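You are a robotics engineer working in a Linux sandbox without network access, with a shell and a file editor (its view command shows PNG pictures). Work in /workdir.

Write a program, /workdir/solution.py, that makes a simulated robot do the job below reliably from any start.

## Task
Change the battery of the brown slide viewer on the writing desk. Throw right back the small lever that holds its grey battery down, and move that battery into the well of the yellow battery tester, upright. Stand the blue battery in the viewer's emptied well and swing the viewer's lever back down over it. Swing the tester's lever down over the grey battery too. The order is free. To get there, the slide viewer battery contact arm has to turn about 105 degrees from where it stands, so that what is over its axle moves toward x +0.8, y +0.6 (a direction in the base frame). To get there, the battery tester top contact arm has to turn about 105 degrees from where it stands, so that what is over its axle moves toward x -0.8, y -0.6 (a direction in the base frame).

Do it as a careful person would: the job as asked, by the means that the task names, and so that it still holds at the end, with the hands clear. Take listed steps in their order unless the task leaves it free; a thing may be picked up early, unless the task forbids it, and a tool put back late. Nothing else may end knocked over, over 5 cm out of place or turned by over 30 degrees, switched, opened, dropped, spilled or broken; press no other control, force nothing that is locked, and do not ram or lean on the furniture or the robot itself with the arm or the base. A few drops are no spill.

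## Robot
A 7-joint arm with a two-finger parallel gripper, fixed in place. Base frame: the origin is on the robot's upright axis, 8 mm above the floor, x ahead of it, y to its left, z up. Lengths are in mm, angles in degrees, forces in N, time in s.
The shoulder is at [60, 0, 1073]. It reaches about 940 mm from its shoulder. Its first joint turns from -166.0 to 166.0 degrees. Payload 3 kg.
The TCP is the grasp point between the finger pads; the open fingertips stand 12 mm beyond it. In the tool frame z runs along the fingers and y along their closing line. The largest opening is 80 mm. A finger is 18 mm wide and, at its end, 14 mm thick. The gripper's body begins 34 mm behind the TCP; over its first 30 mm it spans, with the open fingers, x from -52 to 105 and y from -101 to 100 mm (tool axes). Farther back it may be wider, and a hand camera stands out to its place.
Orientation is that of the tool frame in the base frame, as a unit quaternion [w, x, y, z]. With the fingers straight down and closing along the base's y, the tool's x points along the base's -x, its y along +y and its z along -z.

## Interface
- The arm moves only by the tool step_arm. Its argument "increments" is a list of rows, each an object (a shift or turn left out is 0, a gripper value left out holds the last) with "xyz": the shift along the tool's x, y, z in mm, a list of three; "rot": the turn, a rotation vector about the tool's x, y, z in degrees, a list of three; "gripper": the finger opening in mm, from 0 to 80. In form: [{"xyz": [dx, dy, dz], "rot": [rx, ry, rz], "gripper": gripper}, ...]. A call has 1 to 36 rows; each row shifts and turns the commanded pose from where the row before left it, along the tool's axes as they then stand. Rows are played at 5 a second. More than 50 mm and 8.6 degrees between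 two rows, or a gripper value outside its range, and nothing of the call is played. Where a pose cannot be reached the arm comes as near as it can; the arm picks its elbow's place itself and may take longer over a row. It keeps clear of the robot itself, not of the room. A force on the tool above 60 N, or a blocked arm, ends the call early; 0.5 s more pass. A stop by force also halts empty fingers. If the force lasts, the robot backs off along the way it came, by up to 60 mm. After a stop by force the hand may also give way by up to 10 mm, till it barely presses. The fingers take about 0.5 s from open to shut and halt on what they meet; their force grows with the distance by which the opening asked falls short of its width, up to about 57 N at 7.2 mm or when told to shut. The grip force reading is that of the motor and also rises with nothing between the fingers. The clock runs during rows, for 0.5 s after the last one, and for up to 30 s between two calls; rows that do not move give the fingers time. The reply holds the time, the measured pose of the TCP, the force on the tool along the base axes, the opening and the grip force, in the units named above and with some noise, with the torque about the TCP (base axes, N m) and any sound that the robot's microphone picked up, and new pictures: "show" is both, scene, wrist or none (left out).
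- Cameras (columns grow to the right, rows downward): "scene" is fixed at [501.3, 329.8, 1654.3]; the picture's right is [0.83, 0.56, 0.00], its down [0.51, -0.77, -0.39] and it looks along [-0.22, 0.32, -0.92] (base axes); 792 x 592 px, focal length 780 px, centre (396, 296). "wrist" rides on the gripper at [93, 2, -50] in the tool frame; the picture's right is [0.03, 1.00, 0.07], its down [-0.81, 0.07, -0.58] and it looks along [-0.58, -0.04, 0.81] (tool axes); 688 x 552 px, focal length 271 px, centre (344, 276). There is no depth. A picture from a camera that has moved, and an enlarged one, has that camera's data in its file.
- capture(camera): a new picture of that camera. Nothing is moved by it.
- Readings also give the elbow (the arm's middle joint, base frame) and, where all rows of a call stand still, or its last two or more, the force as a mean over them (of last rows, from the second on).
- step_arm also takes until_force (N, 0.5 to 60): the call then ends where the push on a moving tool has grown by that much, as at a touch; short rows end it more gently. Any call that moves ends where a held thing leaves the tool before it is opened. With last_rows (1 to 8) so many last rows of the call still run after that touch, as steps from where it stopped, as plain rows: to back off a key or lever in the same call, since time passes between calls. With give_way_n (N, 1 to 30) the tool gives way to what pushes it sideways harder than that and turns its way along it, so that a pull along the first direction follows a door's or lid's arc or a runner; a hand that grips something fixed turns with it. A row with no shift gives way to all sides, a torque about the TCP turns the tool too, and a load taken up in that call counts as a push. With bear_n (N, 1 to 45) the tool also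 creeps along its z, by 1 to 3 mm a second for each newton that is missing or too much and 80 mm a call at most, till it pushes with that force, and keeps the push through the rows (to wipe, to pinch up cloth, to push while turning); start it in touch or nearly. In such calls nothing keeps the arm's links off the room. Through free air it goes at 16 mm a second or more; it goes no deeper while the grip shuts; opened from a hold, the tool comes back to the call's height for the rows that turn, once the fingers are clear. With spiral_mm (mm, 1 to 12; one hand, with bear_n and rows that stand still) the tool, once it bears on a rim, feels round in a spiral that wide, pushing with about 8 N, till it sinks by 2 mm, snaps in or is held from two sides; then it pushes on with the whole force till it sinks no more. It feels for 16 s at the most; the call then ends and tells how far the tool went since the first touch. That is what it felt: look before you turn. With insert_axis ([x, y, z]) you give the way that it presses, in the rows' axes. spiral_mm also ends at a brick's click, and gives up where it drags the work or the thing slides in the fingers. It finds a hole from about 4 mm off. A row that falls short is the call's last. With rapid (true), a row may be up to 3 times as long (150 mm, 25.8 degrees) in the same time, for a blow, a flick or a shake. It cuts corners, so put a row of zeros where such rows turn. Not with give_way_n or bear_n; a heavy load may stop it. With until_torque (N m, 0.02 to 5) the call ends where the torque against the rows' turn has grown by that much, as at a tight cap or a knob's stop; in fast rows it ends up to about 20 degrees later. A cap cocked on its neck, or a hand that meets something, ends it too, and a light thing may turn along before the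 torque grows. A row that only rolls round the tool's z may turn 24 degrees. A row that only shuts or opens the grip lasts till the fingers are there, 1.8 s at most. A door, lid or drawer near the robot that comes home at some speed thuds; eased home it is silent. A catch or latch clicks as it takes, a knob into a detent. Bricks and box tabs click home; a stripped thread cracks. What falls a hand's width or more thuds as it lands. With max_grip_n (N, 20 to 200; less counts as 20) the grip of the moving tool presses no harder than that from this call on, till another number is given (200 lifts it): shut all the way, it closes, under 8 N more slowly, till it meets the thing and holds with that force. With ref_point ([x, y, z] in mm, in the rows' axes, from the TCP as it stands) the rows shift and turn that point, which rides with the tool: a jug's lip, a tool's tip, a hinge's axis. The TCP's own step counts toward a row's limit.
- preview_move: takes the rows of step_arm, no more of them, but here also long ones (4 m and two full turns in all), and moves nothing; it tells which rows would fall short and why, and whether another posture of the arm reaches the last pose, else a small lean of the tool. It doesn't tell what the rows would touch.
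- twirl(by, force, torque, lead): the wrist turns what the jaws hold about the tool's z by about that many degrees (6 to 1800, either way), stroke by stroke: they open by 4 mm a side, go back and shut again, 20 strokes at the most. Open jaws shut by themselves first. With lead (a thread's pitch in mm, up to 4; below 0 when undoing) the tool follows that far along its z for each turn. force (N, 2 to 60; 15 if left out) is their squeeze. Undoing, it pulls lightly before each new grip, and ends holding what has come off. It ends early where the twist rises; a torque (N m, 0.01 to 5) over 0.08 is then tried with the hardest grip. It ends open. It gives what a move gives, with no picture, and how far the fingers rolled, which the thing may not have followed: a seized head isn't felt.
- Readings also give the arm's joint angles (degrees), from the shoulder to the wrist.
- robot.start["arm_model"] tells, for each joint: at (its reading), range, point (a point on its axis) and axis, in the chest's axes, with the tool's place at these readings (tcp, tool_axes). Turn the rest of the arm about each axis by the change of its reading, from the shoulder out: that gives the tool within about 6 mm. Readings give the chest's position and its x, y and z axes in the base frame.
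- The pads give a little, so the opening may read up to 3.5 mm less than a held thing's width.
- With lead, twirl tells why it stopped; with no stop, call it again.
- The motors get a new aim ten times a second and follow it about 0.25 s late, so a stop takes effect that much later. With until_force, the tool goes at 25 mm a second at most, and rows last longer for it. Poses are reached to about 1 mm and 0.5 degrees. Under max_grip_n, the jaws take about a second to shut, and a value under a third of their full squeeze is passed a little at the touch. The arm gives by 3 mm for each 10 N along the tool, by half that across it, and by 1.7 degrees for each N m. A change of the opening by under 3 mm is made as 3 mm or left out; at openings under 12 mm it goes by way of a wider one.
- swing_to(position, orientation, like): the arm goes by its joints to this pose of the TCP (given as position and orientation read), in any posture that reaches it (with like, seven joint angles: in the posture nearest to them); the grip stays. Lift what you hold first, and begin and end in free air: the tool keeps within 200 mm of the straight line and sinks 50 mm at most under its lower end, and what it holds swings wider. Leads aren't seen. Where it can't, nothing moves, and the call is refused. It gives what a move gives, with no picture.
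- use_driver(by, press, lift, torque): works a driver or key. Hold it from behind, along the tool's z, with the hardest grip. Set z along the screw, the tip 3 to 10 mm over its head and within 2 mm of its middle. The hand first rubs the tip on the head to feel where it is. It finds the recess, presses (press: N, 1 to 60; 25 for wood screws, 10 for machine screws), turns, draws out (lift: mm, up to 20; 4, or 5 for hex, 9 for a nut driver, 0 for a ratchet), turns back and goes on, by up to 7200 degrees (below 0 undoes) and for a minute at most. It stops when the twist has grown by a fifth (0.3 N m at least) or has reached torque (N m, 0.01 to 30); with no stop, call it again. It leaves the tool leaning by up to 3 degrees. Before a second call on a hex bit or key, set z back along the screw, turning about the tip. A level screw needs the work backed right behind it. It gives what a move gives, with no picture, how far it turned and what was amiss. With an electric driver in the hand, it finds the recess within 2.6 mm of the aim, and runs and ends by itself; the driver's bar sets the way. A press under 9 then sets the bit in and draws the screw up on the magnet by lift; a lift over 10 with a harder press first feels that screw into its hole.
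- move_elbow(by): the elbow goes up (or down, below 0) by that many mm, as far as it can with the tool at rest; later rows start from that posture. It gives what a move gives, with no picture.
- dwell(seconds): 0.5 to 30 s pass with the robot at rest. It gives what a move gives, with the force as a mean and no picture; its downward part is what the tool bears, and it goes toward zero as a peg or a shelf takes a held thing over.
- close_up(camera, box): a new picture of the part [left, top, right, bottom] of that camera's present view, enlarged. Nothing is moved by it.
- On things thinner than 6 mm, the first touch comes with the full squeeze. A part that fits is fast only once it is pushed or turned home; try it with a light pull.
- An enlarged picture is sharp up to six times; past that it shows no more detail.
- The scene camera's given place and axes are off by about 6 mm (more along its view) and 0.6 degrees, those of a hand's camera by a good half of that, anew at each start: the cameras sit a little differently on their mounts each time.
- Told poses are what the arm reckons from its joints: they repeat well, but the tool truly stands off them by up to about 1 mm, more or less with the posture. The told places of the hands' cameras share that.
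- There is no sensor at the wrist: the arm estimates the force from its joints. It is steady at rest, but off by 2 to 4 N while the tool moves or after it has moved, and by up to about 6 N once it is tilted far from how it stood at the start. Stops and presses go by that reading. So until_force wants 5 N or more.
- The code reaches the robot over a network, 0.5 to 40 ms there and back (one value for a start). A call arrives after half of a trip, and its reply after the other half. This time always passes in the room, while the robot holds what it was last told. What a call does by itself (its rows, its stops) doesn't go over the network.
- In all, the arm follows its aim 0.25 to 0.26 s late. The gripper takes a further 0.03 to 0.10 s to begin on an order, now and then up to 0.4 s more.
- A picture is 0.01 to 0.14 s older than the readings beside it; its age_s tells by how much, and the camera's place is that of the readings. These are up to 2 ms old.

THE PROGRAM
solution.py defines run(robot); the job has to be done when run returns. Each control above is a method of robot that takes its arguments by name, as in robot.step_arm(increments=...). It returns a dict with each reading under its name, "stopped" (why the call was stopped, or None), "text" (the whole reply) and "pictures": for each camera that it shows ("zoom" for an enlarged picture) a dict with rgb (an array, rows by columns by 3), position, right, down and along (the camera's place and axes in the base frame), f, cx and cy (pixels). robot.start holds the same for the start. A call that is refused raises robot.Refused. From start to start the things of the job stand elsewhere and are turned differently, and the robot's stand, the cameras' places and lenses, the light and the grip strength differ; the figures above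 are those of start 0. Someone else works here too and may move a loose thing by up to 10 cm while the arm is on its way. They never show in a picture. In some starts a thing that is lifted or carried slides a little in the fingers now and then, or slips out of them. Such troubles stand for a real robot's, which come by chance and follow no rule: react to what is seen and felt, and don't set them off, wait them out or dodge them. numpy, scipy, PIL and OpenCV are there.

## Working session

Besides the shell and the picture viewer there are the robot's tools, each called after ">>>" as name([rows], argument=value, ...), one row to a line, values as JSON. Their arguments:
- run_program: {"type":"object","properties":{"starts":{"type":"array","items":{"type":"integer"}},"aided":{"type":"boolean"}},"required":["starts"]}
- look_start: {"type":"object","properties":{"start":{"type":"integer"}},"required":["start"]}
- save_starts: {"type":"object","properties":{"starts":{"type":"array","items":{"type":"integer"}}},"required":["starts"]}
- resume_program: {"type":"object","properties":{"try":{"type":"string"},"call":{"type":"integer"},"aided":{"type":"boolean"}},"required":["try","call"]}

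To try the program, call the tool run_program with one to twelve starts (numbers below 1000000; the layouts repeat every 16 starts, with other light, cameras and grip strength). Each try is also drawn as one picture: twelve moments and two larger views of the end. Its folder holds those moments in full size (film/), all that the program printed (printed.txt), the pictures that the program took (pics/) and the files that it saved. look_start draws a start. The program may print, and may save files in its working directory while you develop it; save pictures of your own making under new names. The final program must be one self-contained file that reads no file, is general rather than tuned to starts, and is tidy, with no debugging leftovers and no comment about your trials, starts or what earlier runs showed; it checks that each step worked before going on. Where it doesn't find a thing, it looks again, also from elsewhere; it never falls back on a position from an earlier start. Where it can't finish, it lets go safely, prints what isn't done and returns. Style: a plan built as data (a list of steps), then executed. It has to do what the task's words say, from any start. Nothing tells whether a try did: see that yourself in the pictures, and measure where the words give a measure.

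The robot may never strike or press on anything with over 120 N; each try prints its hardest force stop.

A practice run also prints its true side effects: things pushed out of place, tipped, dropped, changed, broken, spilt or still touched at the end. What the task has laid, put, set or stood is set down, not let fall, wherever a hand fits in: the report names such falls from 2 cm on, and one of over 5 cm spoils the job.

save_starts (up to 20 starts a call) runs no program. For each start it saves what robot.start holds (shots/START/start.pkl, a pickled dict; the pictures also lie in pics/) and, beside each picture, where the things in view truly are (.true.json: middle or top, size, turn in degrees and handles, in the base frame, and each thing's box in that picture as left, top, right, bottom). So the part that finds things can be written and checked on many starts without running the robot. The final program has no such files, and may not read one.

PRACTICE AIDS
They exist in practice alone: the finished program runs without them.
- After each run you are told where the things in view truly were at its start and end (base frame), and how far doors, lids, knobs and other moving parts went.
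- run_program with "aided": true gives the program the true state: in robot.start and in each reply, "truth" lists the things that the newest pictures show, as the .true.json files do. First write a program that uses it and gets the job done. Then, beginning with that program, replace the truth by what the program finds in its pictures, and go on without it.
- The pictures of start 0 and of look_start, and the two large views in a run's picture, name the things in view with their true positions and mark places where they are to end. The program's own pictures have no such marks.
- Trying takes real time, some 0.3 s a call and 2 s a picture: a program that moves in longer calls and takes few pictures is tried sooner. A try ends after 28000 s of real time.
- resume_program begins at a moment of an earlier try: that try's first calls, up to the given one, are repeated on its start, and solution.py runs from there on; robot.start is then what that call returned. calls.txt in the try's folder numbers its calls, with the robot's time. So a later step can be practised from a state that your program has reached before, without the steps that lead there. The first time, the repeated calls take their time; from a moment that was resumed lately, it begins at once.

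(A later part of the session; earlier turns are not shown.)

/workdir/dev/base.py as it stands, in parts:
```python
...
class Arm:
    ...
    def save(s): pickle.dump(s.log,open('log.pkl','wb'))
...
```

>>> run_program(starts=[62,63,64,65,66,67,68,69,70,71,72,73], aided=false)

```text
start 62: the program ran to its end; ended at 336 s after 280 calls; force stops 0; side effects: none; picture: runs/022_start62/film.png
truly, at the start (base frame, mm): slide viewer battery contact arm middle [351.0, 653.0, 930.0], turned to 2.6 degrees (shut 0.0, open 110.0); battery middle [352.0, 654.0, 899.0], turned -49.0 degrees; battery tester well top [449.0, 519.0, 823.0], turned -41.0 degrees; television stand middle [-493.0, 1632.0, 315.0], turned -41.0 degrees; battery tester top contact arm middle [468.0, 541.0, 900.0], turned to 110.0 degrees (shut 0.0, open 110.0); battery middle [159.0, 787.0, 821.0], turned 168.0 degrees; slide viewer battery well top [353.0, 654.0, 872.0], turned -49.0 degrees; slide viewer light button middle [260.0, 630.0, 911.0], slid to -0.0 (shut 0.0, open 3.0)
truly, at the end (base frame, mm): slide viewer battery contact arm middle [355.0, 655.0, 930.0], turned to 2.4 degrees (shut 0.0, open 110.0); battery middle [448.0, 520.0, 850.0], turned -41.0 degrees; battery tester well top [451.0, 521.0, 823.0], turned -42.0 degrees; television stand middle [-493.0, 1632.0, 315.0], turned -41.0 degrees; battery tester top contact arm middle [450.0, 520.0, 880.0], turned to 2.2 degrees (shut 0.0, open 110.0); battery middle [356.0, 655.0, 899.0], turned 121.0 degrees; slide viewer battery well top [356.0, 656.0, 872.0], turned -49.0 degrees; slide viewer light button middle [264.0, 631.0, 911.0], slid to -0.0 (shut 0.0, open 3.0)
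truly, parts that move: slide viewer battery contact arm turns from 0 (shut) to 110 (open) degrees: 2.6 at the start, 0.9 to 110 on the way, 2.4 at the end; battery tester top contact arm turns from 0 (shut) to 110 (open) degrees: 110 at the start, 0.7 to 110 on the way, 2.2 at the end; slide viewer light button slides from 0 (shut) to 3 (open) mm: -0 at the start, -0 to -0 on the way, -0 at the end; battery tester test button slides from 0 (shut) to 3 (open) mm: -0 at the start, -0 to -0 on the way, -0 at the end; adding machine zero button slides from 0 (shut) to 3 (open) mm: -0 at the start, -0 to -0 on the way, -0 at the end; adding machine plus button slides from 0 (shut) to 3 (open) mm: -0 at the start, -0 to -0 on the way, -0 at the end; adding machine three button slides from 0 (shut) to 3 (open) mm: -0 at the start, -0 to -0 on the way, -0 at the end; adding machine two button slides from 0 (shut) to 3 (open) mm: -0 at the start, -0 to -0 on the way, -0 at the end
Done.

start 63: the program ran to its end; ended at 322 s after 281 calls; force stops 0; side effects: none; picture: runs/022_start63/film.png
truly, at the start (base frame, mm): slide viewer battery contact arm middle [505.0, 554.0, 908.0], turned to 2.5 degrees (shut 0.0, open 110.0); battery middle [506.0, 555.0, 877.0], turned -57.0 degrees; battery tester well top [587.0, 426.0, 803.0], turned -62.0 degrees; television stand middle [-145.0, 1663.0, 303.0], turned -51.0 degrees; battery tester top contact arm middle [612.0, 439.0, 879.0], turned to 110.0 degrees (shut 0.0, open 110.0); battery middle [341.0, 707.0, 800.0], turned 168.0 degrees; slide viewer battery well top [506.0, 555.0, 851.0], turned -57.0 degrees; slide viewer light button middle [414.0, 544.0, 889.0], slid to -0.0 (shut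 0.0, open 3.0); slide viewer middle [440.0, 561.0, 839.0], turned -57.0 degrees; battery tester test button middle [527.0, 394.0, 805.0], slid to -0.0 (shut 0.0, open 3.0); battery tester middle [559.0, 411.0, 815.0], turned -62.0 degrees; adding machine zero button middle [532.0, 661.0, 818.0], slid to -0.0 (shut 0.0, open 3.0)
truly, at the end (base frame, mm): slide viewer battery contact arm middle [512.0, 553.0, 908.0], turned to 2.3 degrees (shut 0.0, open 110.0); battery middle [589.0, 427.0, 829.0], turned -62.0 degrees; battery tester well top [590.0, 427.0, 803.0], turned -62.0 degrees; television stand middle [-145.0, 1663.0, 303.0], turned -51.0 degrees; battery tester top contact arm middle [589.0, 427.0, 859.0], turned to 2.1 degrees (shut 0.0, open 110.0); battery middle [512.0, 554.0, 877.0], turned -168.0 degrees; slide viewer battery well top [513.0, 554.0, 851.0], turned -58.0 degrees; slide viewer light button middle [420.0, 544.0, 889.0], slid to -0.0 (shut 0.0, open 3.0); slide viewer middle [446.0, 560.0, 839.0], turned -58.0 degrees; battery tester test button middle [530.0, 395.0, 805.0], slid to -0.0 (shut 0.0, open 3.0); battery tester middle [562.0, 412.0, 815.0], turned -62.0 degrees; adding machine zero button middle [532.0, 661.0, 818.0], slid to -0.0 (shut 0.0, open 3.0)
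truly, parts that move: slide viewer battery contact arm turns from 0 (shut) to 110 (open) degrees: 2.5 at the start, 1.3 to 110 on the way, 2.3 at the end; battery tester top contact arm turns from 0 (shut) to 110 (open) degrees: 110 at the start, 1.3 to 110 on the way, 2.1 at the end; slide viewer light button slides from 0 (shut) to 3 (open) mm: -0 at the start, -0 to -0 on the way, -0 at the end; battery tester test button slides from 0 (shut) to 3 (open) mm: -0 at the start, -0 to -0 on the way, -0 at the end; adding machine zero button slides from 0 (shut) to 3 (open) mm: -0 at the start, -0 to -0 on the way, -0 at the end; adding machine two button slides from 0 (shut) to 3 (open) mm: -0 at the start, -0 to -0 on the way, -0 at the end; adding machine one button slides from 0 (shut) to 3 (open) mm: -0 at the start, -0 to -0 on the way, -0 at the end; adding machine three button slides from 0 (shut) to 3 (open) mm: -0 at the start, -0 to -0 on the way, -0 at the end
Done.

start 64: the program ran to its end; ended at 366 s after 287 calls; force stops 0; side effects: none; picture: runs/022_start64/film.png
truly, at the start (base frame, mm): slide viewer battery contact arm middle [472.0, 648.0, 846.0], turned to 1.9 degrees (shut 0.0, open 110.0); battery middle [473.0, 649.0, 817.0], turned -55.0 degrees; battery tester well top [550.0, 535.0, 748.0], turned -53.0 degrees; television stand middle [-190.0, 1646.0, 280.0], turned -48.0 degrees; battery tester top contact arm middle [571.0, 551.0, 819.0], turned to 110.0 degrees (shut 0.0, open 110.0); battery middle [225.0, 738.0, 745.0], turned -48.0 degrees; slide viewer battery well top [474.0, 649.0, 793.0], turned -55.0 degrees; battery tester test button middle [499.0, 497.0, 750.0], slid to -0.0 (shut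 0.0, open 3.0); battery tester middle [526.0, 517.0, 759.0], turned -53.0 degrees; slide viewer light button middle [387.0, 635.0, 829.0], slid to -0.0 (shut 0.0, open 3.0); slide viewer middle [411.0, 652.0, 782.0], turned -55.0 degrees
truly, at the end (base frame, mm): slide viewer battery contact arm middle [480.0, 647.0, 845.0], turned to 1.6 degrees (shut 0.0, open 110.0); battery middle [549.0, 536.0, 772.0], turned -53.0 degrees; battery tester well top [552.0, 536.0, 748.0], turned -54.0 degrees; television stand middle [-190.0, 1646.0, 280.0], turned -48.0 degrees; battery tester top contact arm middle [550.0, 536.0, 800.0], turned to 1.9 degrees (shut 0.0, open 110.0); battery middle [479.0, 650.0, 817.0], turned -83.0 degrees; slide viewer battery well top [481.0, 648.0, 793.0], turned -56.0 degrees; battery tester test button middle [500.0, 499.0, 750.0], slid to -0.0 (shut 0.0, open 3.0); battery tester middle [528.0, 519.0, 759.0], turned -54.0 degrees; slide viewer light button middle [394.0, 636.0, 829.0], slid to -0.0 (shut 0.0, open 3.0); slide viewer middle [418.0, 652.0, 782.0], turned -56.0 degrees
truly, parts that move: slide viewer battery contact arm turns from 0 (shut) to 110 (open) degrees: 1.9 at the start, 0.3 to 110 on the way, 1.6 at the end; battery tester top contact arm turns from 0 (shut) to 110 (open) degrees: 110 at the start, 1.1 to 110 on the way, 1.9 at the end; battery tester test button slides from 0 (shut) to 3 (open) mm: -0 at the start, -0 to -0 on the way, -0 at the end; slide viewer light button slides from 0 (shut) to 3 (open) mm: -0 at the start, -0 to -0 on the way, -0 at the end; adding machine plus button slides from 0 (shut) to 3 (open) mm: -0 at the start, -0 to -0 on the way, -0 at the end; adding machine three button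 slides from 0 (shut) to 3 (open) mm: -0 at the start, -0 to -0 on the way, -0 at the end; adding machine two button slides from 0 (shut) to 3 (open) mm: -0 at the start, -0 to -0 on the way, -0 at the end; adding machine zero button slides from 0 (shut) to 3 (open) mm: -0 at the start, -0 to -0 on the way, -0 at the end
Done.

start 65: the program ran to its end; ended at 381 s after 296 calls; force stops 0; side effects: none; picture: runs/022_start65/film.png
truly, at the start (base frame, mm): slide viewer battery contact arm middle [400.0, 700.0, 828.0], turned to 2.3 degrees (shut 0.0, open 110.0); battery middle [401.0, 701.0, 800.0], turned -32.0 degrees; battery tester well top [491.0, 579.0, 733.0], turned -58.0 degrees; battery tester top contact arm middle [512.0, 593.0, 802.0], turned to 110.0 degrees (shut 0.0, open 110.0); battery middle [272.0, 721.0, 730.0], turned -60.0 degrees; slide viewer battery well top [401.0, 701.0, 777.0], turned -32.0 degrees; slide viewer light button middle [329.0, 655.0, 812.0], slid to -0.0 (shut 0.0, open 3.0); battery tester test button middle [438.0, 546.0, 735.0], slid to -0.0 (shut 0.0, open 3.0); battery tester middle [466.0, 563.0, 744.0], turned -58.0 degrees; slide viewer middle [344.0, 679.0, 766.0], turned -32.0 degrees; rubber stamp middle [582.0, 645.0, 743.0], turned -42.0 degrees; index card middle [634.0, 549.0, 708.0], turned -42.0 degrees; adding machine plus button middle [520.0, 731.0, 746.0], slid to -0.0 (shut 0.0, open 3.0); adding machine three button middle [492.0, 756.0, 746.0], slid to -0.0 (shut 0.0, open 3.0); adding machine zero button middle [412.0, 778.0, 746.0], slid to -0.0 (shut 0.0, open 3.0)
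truly, at the end (base frame, mm): slide viewer battery contact arm middle [403.0, 702.0, 828.0], turned to 2.1 degrees (shut 0.0, open 110.0); battery middle [492.0, 580.0, 756.0], turned -58.0 degrees; battery tester well top [492.0, 580.0, 733.0], turned -58.0 degrees; battery tester top contact arm middle [491.0, 579.0, 784.0], turned to 1.6 degrees (shut 0.0, open 110.0); battery middle [403.0, 702.0, 800.0], turned 29.0 degrees; slide viewer battery well top [404.0, 703.0, 777.0], turned -30.0 degrees; slide viewer light button middle [333.0, 655.0, 812.0], slid to -0.0 (shut 0.0, open 3.0); battery tester test button middle [440.0, 547.0, 735.0], slid to -0.0 (shut 0.0, open 3.0); battery tester middle [467.0, 564.0, 744.0], turned -58.0 degrees; slide viewer middle [347.0, 679.0, 766.0], turned -30.0 degrees; rubber stamp middle [582.0, 645.0, 743.0], turned -42.0 degrees; index card middle [634.0, 549.0, 708.0], turned -42.0 degrees; adding machine plus button middle [520.0, 731.0, 746.0], slid to -0.0 (shut 0.0, open 3.0); adding machine three button middle [492.0, 756.0, 746.0], slid to -0.0 (shut 0.0, open 3.0); adding machine zero button middle [412.0, 778.0, 746.0], slid to -0.0 (shut 0.0, open 3.0)
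truly, parts that move: slide viewer battery contact arm turns from 0 (shut) to 110 (open) degrees: 2.3 at the start, 1 to 110 on the way, 2.1 at the end; battery tester top contact arm turns from 0 (shut) to 110 (open) degrees: 110 at the start, 0.2 to 110 on the way, 1.6 at the end; slide viewer light button slides from 0 (shut) to 3 (open) mm: -0 at the start, -0 to -0 on the way, -0 at the end; battery tester test button slides from 0 (shut) to 3 (open) mm: -0 at the start, -0 to -0 on the way, -0 at the end; adding machine plus button slides from 0 (shut) to 3 (open) mm: -0 at the start, -0 to -0 on the way, -0 at the end; adding machine three button slides from 0 (shut) to 3 (open) mm: -0 at the start, -0 to -0 on the way, -0 at the end; adding machine zero button slides from 0 (shut) to 3 (open) mm: -0 at the start, -0 to -0 on the way, -0 at the end; adding machine minus button slides from 0 (shut) to 3 (open) mm: -0 at the start, -0 to -0 on the way, -0 at the end
Done.

start 66: the program ran to its end; ended at 351 s after 292 calls; force stops 0; side effects: none; picture: runs/022_start66/film.png
truly, at the start (base frame, mm): slide viewer battery contact arm middle [452.0, 620.0, 852.0], turned to 2.0 degrees (shut 0.0, open 110.0); battery middle [453.0, 621.0, 823.0], turned -42.0 degrees; battery tester well top [499.0, 486.0, 754.0], turned -64.0 degrees; battery tester top contact arm middle [523.0, 498.0, 825.0], turned to 110.0 degrees (shut 0.0, open 110.0); battery middle [239.0, 718.0, 752.0], turned 69.0 degrees; slide viewer battery well top [453.0, 621.0, 799.0], turned -42.0 degrees; battery tester test button middle [443.0, 458.0, 756.0], slid to -0.0 (shut 0.0, open 3.0); slide viewer light button middle [372.0, 587.0, 835.0],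 slid to -0.0 (shut 0.0, open 3.0); battery tester middle [473.0, 473.0, 765.0], turned -64.0 degrees
truly, at the end (base frame, mm): slide viewer battery contact arm middle [458.0, 625.0, 852.0], turned to 2.0 degrees (shut 0.0, open 110.0); battery middle [502.0, 488.0, 778.0], turned -83.0 degrees; battery tester well top [504.0, 488.0, 754.0], turned -65.0 degrees; battery tester top contact arm middle [503.0, 487.0, 807.0], turned to 1.8 degrees (shut 0.0, open 110.0); battery middle [460.0, 626.0, 823.0], turned 58.0 degrees; slide viewer battery well top [459.0, 626.0, 799.0], turned -41.0 degrees; battery tester test button middle [447.0, 461.0, 756.0], slid to -0.0 (shut 0.0, open 3.0); slide viewer light button middle [378.0, 592.0, 835.0], slid to -0.0 (shut 0.0, open 3.0); battery tester middle [478.0, 475.0, 765.0], turned -65.0 degrees
truly, parts that move: slide viewer battery contact arm turns from 0 (shut) to 110 (open) degrees: 2 at the start, 0.2 to 110 on the way, 2 at the end; battery tester top contact arm turns from 0 (shut) to 110 (open) degrees: 110 at the start, 0.2 to 110 on the way, 1.8 at the end; battery tester test button slides from 0 (shut) to 3 (open) mm: -0 at the start, -0 to -0 on the way, -0 at the end; slide viewer light button slides from 0 (shut) to 3 (open) mm: -0 at the start, -0 to -0 on the way, -0 at the end; adding machine zero button slides from 0 (shut) to 3 (open) mm: -0 at the start, -0 to -0 on the way, -0 at the end; adding machine plus button slides from 0 (shut) to 3 (open) mm: -0 at the start, -0 to -0 on the way, -0 at the end; adding machine three button slides from 0 (shut) to 3 (open) mm: -0 at the start, -0 to -0 on the way, -0 at the end; adding machine two button slides from 0 (shut) to 3 (open) mm: -0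 at the start, -0 to -0 on the way, -0 at the end
Done.

start 67: the program ran to its end; ended at 311 s after 278 calls; force stops 0; side effects: none; picture: runs/022_start67/film.png
truly, at the start (base frame, mm): slide viewer battery contact arm middle [355.0, 622.0, 822.0], turned to 2.5 degrees (shut 0.0, open 110.0); battery middle [355.0, 623.0, 794.0], turned -46.0 degrees; battery tester well top [423.0, 518.0, 727.0], turned -26.0 degrees; television stand middle [-391.0, 1518.0, 271.0], turned -42.0 degrees; battery tester top contact arm middle [434.0, 542.0, 795.0], turned to 110.0 degrees (shut 0.0, open 110.0); battery middle [200.0, 697.0, 724.0], turned -170.0 degrees; slide viewer battery well top [356.0, 623.0, 771.0], turned -46.0 degrees; battery tester test button middle [396.0, 463.0, 728.0], slid to -0.0 (shut 0.0, open 3.0); battery tester middle [410.0, 492.0, 737.0], turned -26.0 degrees; ink pad middle [662.0, 391.0, 708.0], turned -42.0 degrees; index card middle [587.0, 490.0, 702.0], turned -42.0 degrees; slide viewer light button middle [275.0, 596.0, 805.0], slid to -0.0 (shut 0.0, open 3.0); rubber stamp middle [536.0, 586.0, 737.0], turned -42.0 degrees; expired library card middle [737.0, 307.0, 701.0], turned -42.0 degrees
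truly, at the end (base frame, mm): slide viewer battery contact arm middle [361.0, 624.0, 822.0], turned to 2.2 degrees (shut 0.0, open 110.0); battery middle [424.0, 521.0, 750.0], turned -26.0 degrees; battery tester well top [424.0, 520.0, 727.0], turned -26.0 degrees; television stand middle [-391.0, 1518.0, 271.0], turned -42.0 degrees; battery tester top contact arm middle [424.0, 519.0, 778.0], turned to 2.7 degrees (shut 0.0, open 110.0); battery middle [361.0, 624.0, 794.0], turned -104.0 degrees; slide viewer battery well top [362.0, 625.0, 771.0], turned -46.0 degrees; battery tester test button middle [397.0, 465.0, 728.0], slid to -0.0 (shut 0.0, open 3.0); battery tester middle [412.0, 494.0, 737.0], turned -26.0 degrees; ink pad middle [662.0, 391.0, 708.0], turned -42.0 degrees; index card middle [587.0, 490.0, 702.0], turned -42.0 degrees; slide viewer light button middle [281.0, 599.0, 805.0], slid to -0.0 (shut 0.0, open 3.0); rubber stamp middle [536.0, 586.0, 737.0], turned -42.0 degrees; expired library card middle [737.0, 307.0, 701.0], turned -42.0 degrees
truly, parts that move: slide viewer battery contact arm turns from 0 (shut) to 110 (open) degrees: 2.5 at the start, 1 to 110 on the way, 2.2 at the end; battery tester top contact arm turns from 0 (shut) to 110 (open) degrees: 110 at the start, 0.9 to 110 on the way, 2.7 at the end; battery tester test button slides from 0 (shut) to 3 (open) mm: -0 at the start, -0 to -0 on the way, -0 at the end; slide viewer light button slides from 0 (shut) to 3 (open) mm: -0 at the start, -0 to -0 on the way, -0 at the end; adding machine zero button slides from 0 (shut) to 3 (open) mm: -0 at the start, -0 to -0 on the way, -0 at the end; adding machine plus button slides from 0 (shut) to 3 (open) mm: -0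 at the start, -0 to -0 on the way, -0 at the end; adding machine three button slides from 0 (shut) to 3 (open) mm: -0 at the start, -0 to -0 on the way, -0 at the end; adding machine two button slides from 0 (shut) to 3 (open) mm: -0 at the start, -0 to -0 on the way, -0 at the end
Done.

start 68: the program ran to its end; ended at 343 s after 285 calls; force stops 0; side effects: none; picture: runs/022_start68/film.png
truly, at the start (base frame, mm): slide viewer battery contact arm middle [422.0, 621.0, 828.0], turned to 2.3 degrees (shut 0.0, open 110.0); battery middle [422.0, 622.0, 801.0], turned -36.0 degrees; battery tester well top [495.0, 505.0, 734.0], turned -64.0 degrees; television stand middle [-253.0, 1558.0, 280.0], turned -46.0 degrees; battery tester top contact arm middle [518.0, 516.0, 802.0], turned to 110.0 degrees (shut 0.0, open 110.0); battery middle [221.0, 606.0, 731.0], turned 168.0 degrees; slide viewer battery well top [422.0, 622.0, 777.0], turned -36.0 degrees
truly, at the end (base frame, mm): slide viewer battery contact arm middle [427.0, 627.0, 828.0], turned to 2.2 degrees (shut 0.0, open 110.0); battery middle [497.0, 506.0, 757.0], turned -71.0 degrees; battery tester well top [497.0, 506.0, 734.0], turned -65.0 degrees; television stand middle [-253.0, 1558.0, 280.0], turned -46.0 degrees; battery tester top contact arm middle [496.0, 505.0, 784.0], turned to 1.7 degrees (shut 0.0, open 110.0); battery middle [428.0, 628.0, 801.0], turned 177.0 degrees; slide viewer battery well top [428.0, 628.0, 777.0], turned -36.0 degrees
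truly, parts that move: slide viewer battery contact arm turns from 0 (shut) to 110 (open) degrees: 2.3 at the start, 0.4 to 110 on the way, 2.2 at the end; battery tester top contact arm turns from 0 (shut) to 110 (open) degrees: 110 at the start, 0 to 110 on the way, 1.7 at the end; slide viewer light button slides from 0 (shut) to 3 (open) mm: -0 at the start, -0 to -0 on the way, -0 at the end; battery tester test button slides from 0 (shut) to 3 (open) mm: -0 at the start, -0 to -0 on the way, -0 at the end; adding machine zero button slides from 0 (shut) to 3 (open) mm: -0 at the start, -0 to -0 on the way, -0 at the end; adding machine plus button slides from 0 (shut) to 3 (open) mm: -0 at the start, -0 to -0 on the way, -0 at the end; adding machine three button slides from 0 (shut) to 3 (open) mm: -0 at the start, -0 to -0 on the way, -0 at the end; adding machine two button slides from 0 (shut) to 3 (open) mm: -0 at the start, -0 to -0 on the way, -0 at the end
Done.

start 69: the program ran to its end; ended at 374 s after 308 calls; force stops 0; side effects: none; picture: runs/022_start69/film.png
truly, at the start (base frame, mm): slide viewer battery contact arm middle [359.0, 647.0, 832.0], turned to 1.9 degrees (shut 0.0, open 110.0); battery middle [359.0, 648.0, 805.0], turned -54.0 degrees; battery tester well top [448.0, 552.0, 738.0], turned -51.0 degrees; television stand middle [-353.0, 1577.0, 284.0], turned -44.0 degrees; battery tester top contact arm middle [468.0, 568.0, 806.0], turned to 110.0 degrees (shut 0.0, open 110.0); battery middle [233.0, 727.0, 735.0], turned -80.0 degrees; slide viewer battery well top [360.0, 648.0, 781.0], turned -54.0 degrees; slide viewer light button middle [276.0, 634.0, 816.0], slid to -0.0 (shut 0.0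, open 3.0)
truly, at the end (base frame, mm): slide viewer battery contact arm middle [366.0, 650.0, 832.0], turned to 1.7 degrees (shut 0.0, open 110.0); battery middle [449.0, 552.0, 761.0], turned -51.0 degrees; battery tester well top [449.0, 553.0, 738.0], turned -51.0 degrees; television stand middle [-353.0, 1577.0, 284.0], turned -44.0 degrees; battery tester top contact arm middle [448.0, 552.0, 789.0], turned to 2.0 degrees (shut 0.0, open 110.0); battery middle [366.0, 650.0, 805.0], turned -14.0 degrees; slide viewer battery well top [367.0, 650.0, 781.0], turned -55.0 degrees; slide viewer light button middle [283.0, 637.0, 816.0], slid to -0.0 (shut 0.0, open 3.0)
truly, parts that move: slide viewer battery contact arm turns from 0 (shut) to 110 (open) degrees: 1.9 at the start, 0.3 to 110 on the way, 1.7 at the end; battery tester top contact arm turns from 0 (shut) to 110 (open) degrees: 110 at the start, 0.6 to 110 on the way, 2 at the end; slide viewer light button slides from 0 (shut) to 3 (open) mm: -0 at the start, -0 to -0 on the way, -0 at the end; adding machine zero button slides from 0 (shut) to 3 (open) mm: -0 at the start, -0 to -0 on the way, -0 at the end; adding machine one button slides from 0 (shut) to 3 (open) mm: -0 at the start, -0 to -0 on the way, -0 at the end; adding machine two button slides from 0 (shut) to 3 (open) mm: -0 at the start, -0 to -0 on the way, -0 at the end; adding machine three button slides from 0 (shut) to 3 (open) mm: -0 at the start, -0 to -0 on the way, -0 at the end; battery tester test button slides from 0 (shut) to 3 (open) mm: -0 at the start, -0 to -0 on the way, -0 at the end
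Done.

start 70: the program ran to its end; ended at 342 s after 282 calls; force stops 0; side effects: none; picture: runs/022_start70/film.png
truly, at the start (base frame, mm): slide viewer battery contact arm middle [442.0, 619.0, 945.0], turned to 2.9 degrees (shut 0.0, open 110.0); battery middle [443.0, 620.0, 913.0], turned -53.0 degrees; battery tester well top [511.0, 489.0, 837.0], turned -60.0 degrees; television stand middle [-283.0, 1722.0, 321.0], turned -49.0 degrees; battery tester top contact arm middle [537.0, 503.0, 915.0], turned to 110.0 degrees (shut 0.0, open 110.0); battery middle [145.0, 665.0, 834.0], turned 3.0 degrees; slide viewer battery well top [443.0, 620.0, 887.0], turned -53.0 degrees; slide viewer light button middle [348.0, 602.0, 926.0], slid to -0.0 (shut 0.0, open 3.0); slide viewer middle [374.0, 621.0, 874.0], turned -53.0 degrees
truly, at the end (base frame, mm): slide viewer battery contact arm middle [450.0, 620.0, 945.0], turned to 2.5 degrees (shut 0.0, open 110.0); battery middle [514.0, 489.0, 863.0], turned -59.0 degrees; battery tester well top [515.0, 490.0, 837.0], turned -59.0 degrees; television stand middle [-283.0, 1722.0, 321.0], turned -49.0 degrees; battery tester top contact arm middle [514.0, 489.0, 895.0], turned to 2.5 degrees (shut 0.0, open 110.0); battery middle [449.0, 621.0, 913.0], turned -38.0 degrees; slide viewer battery well top [451.0, 621.0, 887.0], turned -55.0 degrees; slide viewer light button middle [356.0, 606.0, 926.0], slid to -0.0 (shut 0.0, open 3.0); slide viewer middle [382.0, 624.0, 874.0], turned -55.0 degrees
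truly, parts that move: slide viewer battery contact arm turns from 0 (shut) to 110 (open) degrees: 2.9 at the start, 0.7 to 110 on the way, 2.5 at the end; battery tester top contact arm turns from 0 (shut) to 110 (open) degrees: 110 at the start, 0.6 to 110 on the way, 2.5 at the end; slide viewer light button slides from 0 (shut) to 3 (open) mm: -0 at the start, -0 to -0 on the way, -0 at the end; battery tester test button slides from 0 (shut) to 3 (open) mm: -0 at the start, -0 to -0 on the way, -0 at the end; adding machine plus button slides from 0 (shut) to 3 (open) mm: -0 at the start, -0 to -0 on the way, -0 at the end; adding machine three button slides from 0 (shut) to 3 (open) mm: -0 at the start, -0 to -0 on the way, -0 at the end; adding machine zero button slides from 0 (shut) to 3 (open) mm: -0 at the start, -0 to -0 on the way, -0 at the end; adding machine two button slides from 0 (shut) to 3 (open) mm: -0 at the start, -0 to -0 on the way, -0 at the end
Done.

start 71: the program ran to its end; ended at 320 s after 281 calls; force stops 0; side effects: none; picture: runs/022_start71/film.png
truly, at the start (base frame, mm): slide viewer battery contact arm middle [377.0, 654.0, 891.0], turned to 2.0 degrees (shut 0.0, open 110.0); battery middle [378.0, 655.0, 861.0], turned -36.0 degrees; battery tester well top [466.0, 528.0, 789.0], turned -59.0 degrees; battery tester top contact arm middle [490.0, 542.0, 863.0], turned to 110.0 degrees (shut 0.0, open 110.0); battery middle [168.0, 637.0, 786.0], turned -44.0 degrees; slide viewer battery well top [378.0, 655.0, 836.0], turned -36.0 degrees; slide viewer light button middle [297.0, 613.0, 873.0], slid to -0.0 (shut 0.0, open 3.0); slide viewer middle [315.0, 637.0, 824.0], turned -36.0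 degrees
truly, at the end (base frame, mm): slide viewer battery contact arm middle [379.0, 654.0, 891.0], turned to 1.6 degrees (shut 0.0, open 110.0); battery middle [467.0, 529.0, 814.0], turned -41.0 degrees; battery tester well top [469.0, 529.0, 789.0], turned -60.0 degrees; battery tester top contact arm middle [467.0, 529.0, 844.0], turned to 2.0 degrees (shut 0.0, open 110.0); battery middle [377.0, 654.0, 861.0], turned -36.0 degrees; slide viewer battery well top [380.0, 655.0, 836.0], turned -37.0 degrees; slide viewer light button middle [298.0, 614.0, 873.0], slid to -0.0 (shut 0.0, open 3.0); slide viewer middle [316.0, 638.0, 824.0], turned -37.0 degrees
truly, parts that move: slide viewer battery contact arm turns from 0 (shut) to 110 (open) degrees: 2 at the start, 0.9 to 110 on the way, 1.6 at the end; battery tester top contact arm turns from 0 (shut) to 110 (open) degrees: 110 at the start, 1.1 to 110 on the way, 2 at the end; slide viewer light button slides from 0 (shut) to 3 (open) mm: -0 at the start, -0 to -0 on the way, -0 at the end; battery tester test button slides from 0 (shut) to 3 (open) mm: -0 at the start, -0 to -0 on the way, -0 at the end; adding machine plus button slides from 0 (shut) to 3 (open) mm: -0 at the start, -0 to -0 on the way, -0 at the end; adding machine three button slides from 0 (shut) to 3 (open) mm: -0 at the start, -0 to -0 on the way, -0 at the end; adding machine zero button slides from 0 (shut) to 3 (open) mm: -0 at the start, -0 to -0 on the way, -0 at the end; adding machine two button slides from 0 (shut) to 3 (open) mm: -0 at the start, -0 to -0 on the way, -0 at the end
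Done.

start 72: the program ran to its end; ended at 370 s after 302 calls; force stops 0; side effects: none; picture: runs/022_start72/film.png
truly, at the start (base frame, mm): slide viewer battery contact arm middle [484.0, 631.0, 827.0], turned to 2.1 degrees (shut 0.0, open 110.0); battery middle [485.0, 632.0, 799.0], turned -40.0 degrees; battery tester well top [557.0, 500.0, 732.0], turned -59.0 degrees; television stand middle [-207.0, 1567.0, 278.0], turned -46.0 degrees; battery tester top contact arm middle [580.0, 513.0, 801.0], turned to 110.0 degrees (shut 0.0, open 110.0); battery middle [355.0, 700.0, 729.0], turned 149.0 degrees; slide viewer battery well top [485.0, 632.0, 776.0], turned -40.0 degrees
truly, at the end (base frame, mm): slide viewer battery contact arm middle [487.0, 631.0, 827.0], turned to 1.8 degrees (shut 0.0, open 110.0); battery middle [556.0, 501.0, 755.0], turned -60.0 degrees; battery tester well top [558.0, 502.0, 732.0], turned -60.0 degrees; television stand middle [-207.0, 1567.0, 278.0], turned -46.0 degrees; battery tester top contact arm middle [557.0, 501.0, 783.0], turned to 1.5 degrees (shut 0.0, open 110.0); battery middle [487.0, 631.0, 799.0], turned -129.0 degrees; slide viewer battery well top [488.0, 632.0, 776.0], turned -42.0 degrees
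truly, parts that move: slide viewer battery contact arm turns from 0 (shut) to 110 (open) degrees: 2.1 at the start, 0.7 to 110 on the way, 1.8 at the end; battery tester top contact arm turns from 0 (shut) to 110 (open) degrees: 110 at the start, 0.5 to 110 on the way, 1.5 at the end; slide viewer light button slides from 0 (shut) to 3 (open) mm: -0 at the start, -0 to -0 on the way, -0 at the end; battery tester test button slides from 0 (shut) to 3 (open) mm: -0 at the start, -0 to -0 on the way, -0 at the end; adding machine plus button slides from 0 (shut) to 3 (open) mm: -0 at the start, -0 to -0 on the way, -0 at the end; adding machine three button slides from 0 (shut) to 3 (open) mm: -0 at the start, -0 to -0 on the way, -0 at the end; adding machine zero button slides from 0 (shut) to 3 (open) mm: -0 at the start, -0 to -0 on the way, -0 at the end; adding machine two button slides from 0 (shut) to 3 (open) mm: -0 at the start, -0 to -0 on the way, -0 at the end
Trying to stand the blue battery in the viewer: there is less room beside the blue battery than it seemed
Done.

start 73: the program ran to its end; ended at 355 s after 298 calls; force stops 0; side effects: none; picture: runs/022_start73/film.png
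truly, at the start (base frame, mm): slide viewer battery contact arm middle [438.0, 589.0, 970.0], turned to 2.4 degrees (shut 0.0, open 110.0); battery middle [439.0, 590.0, 938.0], turned -50.0 degrees; battery tester well top [518.0, 455.0, 860.0], turned -45.0 degrees; battery tester top contact arm middle [539.0, 477.0, 940.0], turned to 110.0 degrees (shut 0.0, open 110.0); battery middle [272.0, 658.0, 857.0], turned -66.0 degrees; slide viewer battery well top [439.0, 590.0, 911.0], turned -50.0 degrees; slide viewer light button middle [344.0, 566.0, 951.0], slid to -0.0 (shut 0.0, open 3.0); slide viewer middle [369.0, 587.0, 898.0], turned -50.0 degrees; battery tester test button middle [468.0, 405.0, 863.0], slid to -0.0 (shut 0.0, open 3.0)
truly, at the end (base frame, mm): slide viewer battery contact arm middle [439.0, 590.0, 970.0], turned to 2.0 degrees (shut 0.0, open 110.0); battery middle [519.0, 455.0, 887.0], turned -31.0 degrees; battery tester well top [520.0, 457.0, 860.0], turned -45.0 degrees; battery tester top contact arm middle [519.0, 456.0, 919.0], turned to 2.0 degrees (shut 0.0, open 110.0); battery middle [438.0, 589.0, 938.0], turned 12.0 degrees; slide viewer battery well top [440.0, 591.0, 911.0], turned -51.0 degrees; slide viewer light button middle [344.0, 568.0, 951.0], slid to -0.0 (shut 0.0, open 3.0); slide viewer middle [369.0, 589.0, 898.0], turned -51.0 degrees; battery tester test button middle [470.0, 407.0, 863.0], slid to -0.0 (shut 0.0, open 3.0)
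truly, parts that move: slide viewer battery contact arm turns from 0 (shut) to 110 (open) degrees: 2.4 at the start, 1 to 110 on the way, 2 at the end; battery tester top contact arm turns from 0 (shut) to 110 (open) degrees: 110 at the start, 0.9 to 110 on the way, 2 at the end; slide viewer light button slides from 0 (shut) to 3 (open) mm: -0 at the start, -0 to -0 on the way, -0 at the end; battery tester test button slides from 0 (shut) to 3 (open) mm: -0 at the start, -0 to -0 on the way, -0 at the end; adding machine plus button slides from 0 (shut) to 3 (open) mm: -0 at the start, -0 to -0 on the way, -0 at the end; adding machine three button slides from 0 (shut) to 3 (open) mm: -0 at the start, -0 to -0 on the way, -0 at the end; adding machine zero button slides from 0 (shut) to 3 (open) mm: -0 at the start, -0 to -0 on the way, -0 at the end; adding machine two button slides from 0 (shut) to 3 (open) mm: -0 at the start, -0 to -0 on the way, -0 at the end
Done.
```

```bash
cd /workdir && ls runs/022_start62 runs/022_start62/film && ls runs/022_start62/pics | tail -12 && for s in $(seq 62 73); do echo "$s: $(cat runs/022_start$s/printed.txt | tr '\n' '|')"; done; for s in $(seq 50 61); do echo "$s: $(cat runs/021_start$s/printed.txt | tr '\n' '|' | cut -c1-400)"; done
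```

```text
runs/022_start62:
calls.txt
film
film.png
pics
printed.txt
solution.py

runs/022_start62/film:
00_0s.png
01_33s.png
02_57s.png
03_75s.png
04_93s.png
05_115s.png
06_148s.png
07_179s.png
08_214s.png
09_251s.png
10_294s.png
11_336s.png
289_zoom.json
289_zoom.png
298_zoom.json
298_zoom.png
302_zoom.json
302_zoom.png
305_zoom.json
305_zoom.png
309_zoom.json
309_zoom.png
312_zoom.json
312_zoom.png
62: Done.|
63: Done.|
64: Done.|
65: Done.|
66: Done.|
67: Done.|
68: Done.|
69: Done.|
70: Done.|
71: Done.|
72: Trying to stand the blue battery in the viewer: there is less room beside the blue battery than it seemed|Done.|
73: Done.|
50: Done.|
51: Trying to stand the blue battery in the viewer: the arm stopped: stopped in row 8: the held thing left the tool; the commanded pose is now the measured one|Done.|
52: Done.|
53: Done.|
54: Done.|
55: Done.|
56: Trying to stand the blue battery in the viewer: the arm stopped: stopped in row 4: the held thing left the tool; the commanded pose is now the measured one|Trying to stand the blue battery in the viewer: the hand can't get at the blue battery|Trying to stand the blue battery in the viewer: the hand can't get at the blue battery|Trying to stand the blue battery in the viewer: the hand can't get at 
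57: Done.|
58: Done.|
59: Done.|
60: Done.|
61: Trying to stand the blue battery in the viewer: the blue battery slid in the fingers|Done.|
```

```bash
cd /workdir && python3 - <<'E'
import glob
from PIL import Image, ImageDraw
W,H=300,240
sheet=Image.new('RGB',(6*W,4*H))
for n,s in enumerate(range(62,74)):
    f=sorted(glob.glob(f'runs/022_start{s}/pics/*.png'))
    for k,p in enumerate((f[-3],f[-1])):
        im=Image.open(p).convert('RGB').resize((W,H),Image.LANCZOS)
        ImageDraw.Draw(im).text((4,4),f"{s} {'tester' if k==0 else 'viewer'}",fill=(0,255,0))
        i=2*n+k
        sheet.paste(im,((i%6)*W,(i//6)*H))
sheet.save('view/ends_022.png')
E
cmp solution.py runs/022_start62/solution.py && echo unchanged
```

```text
unchanged
```

View /workdir/view/ends_022.png

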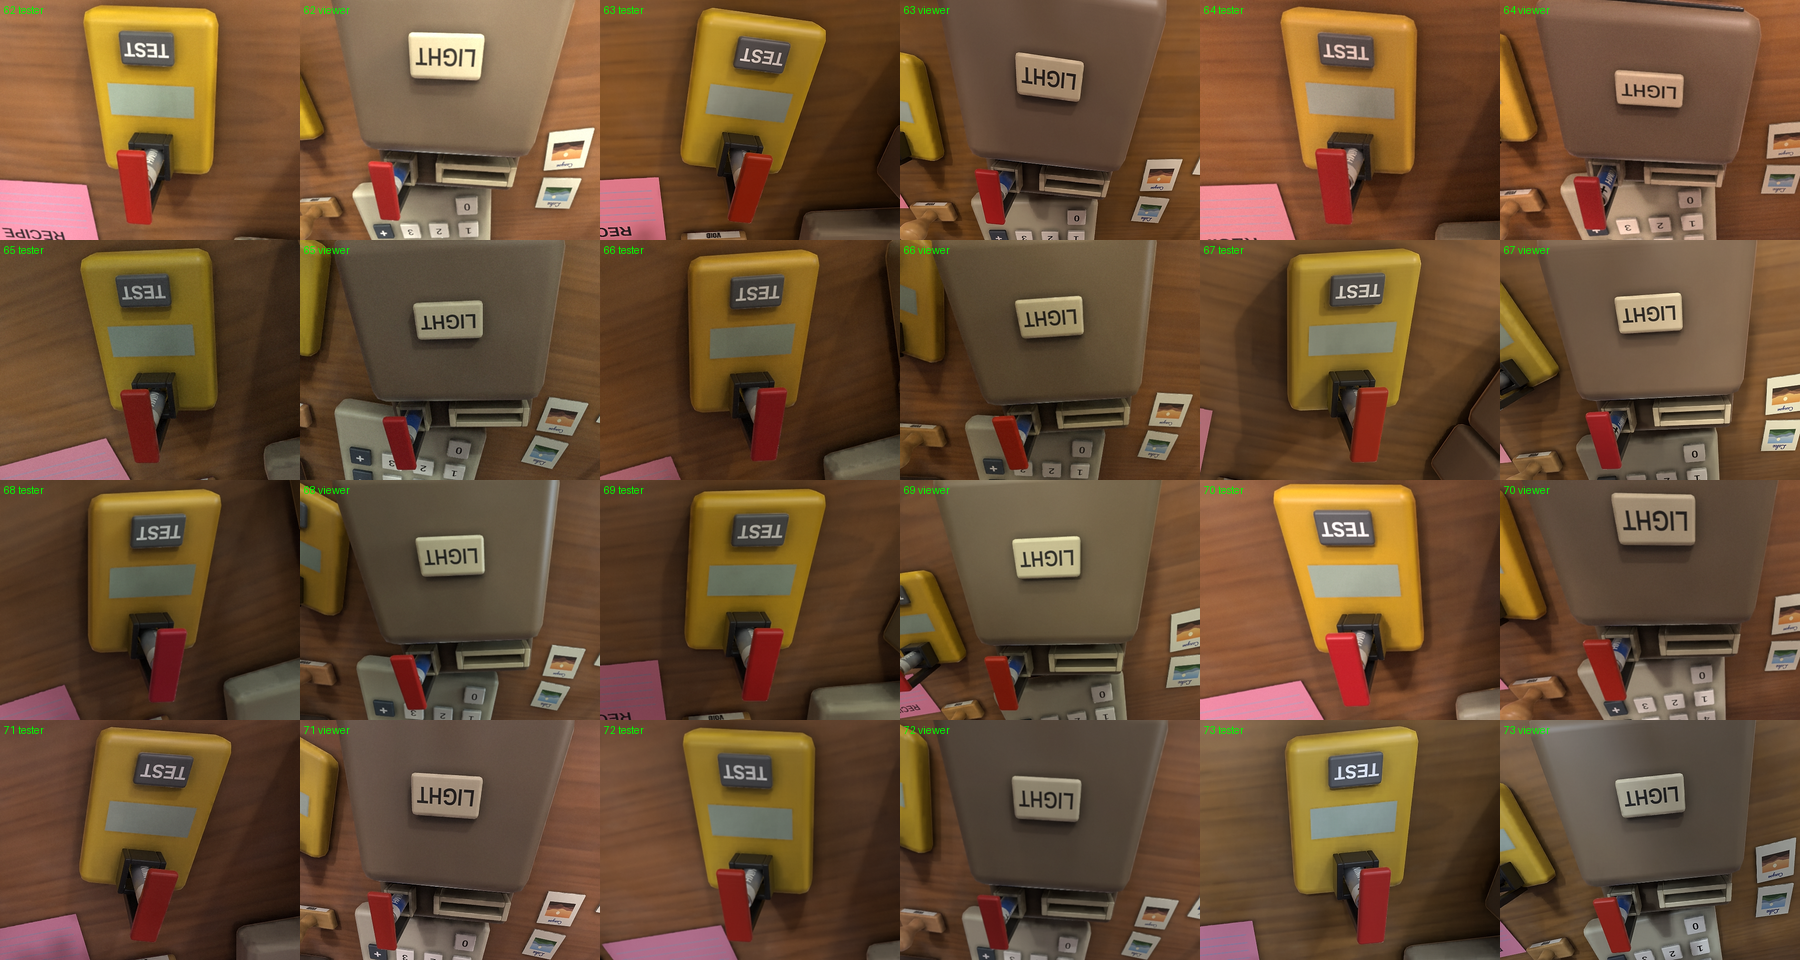

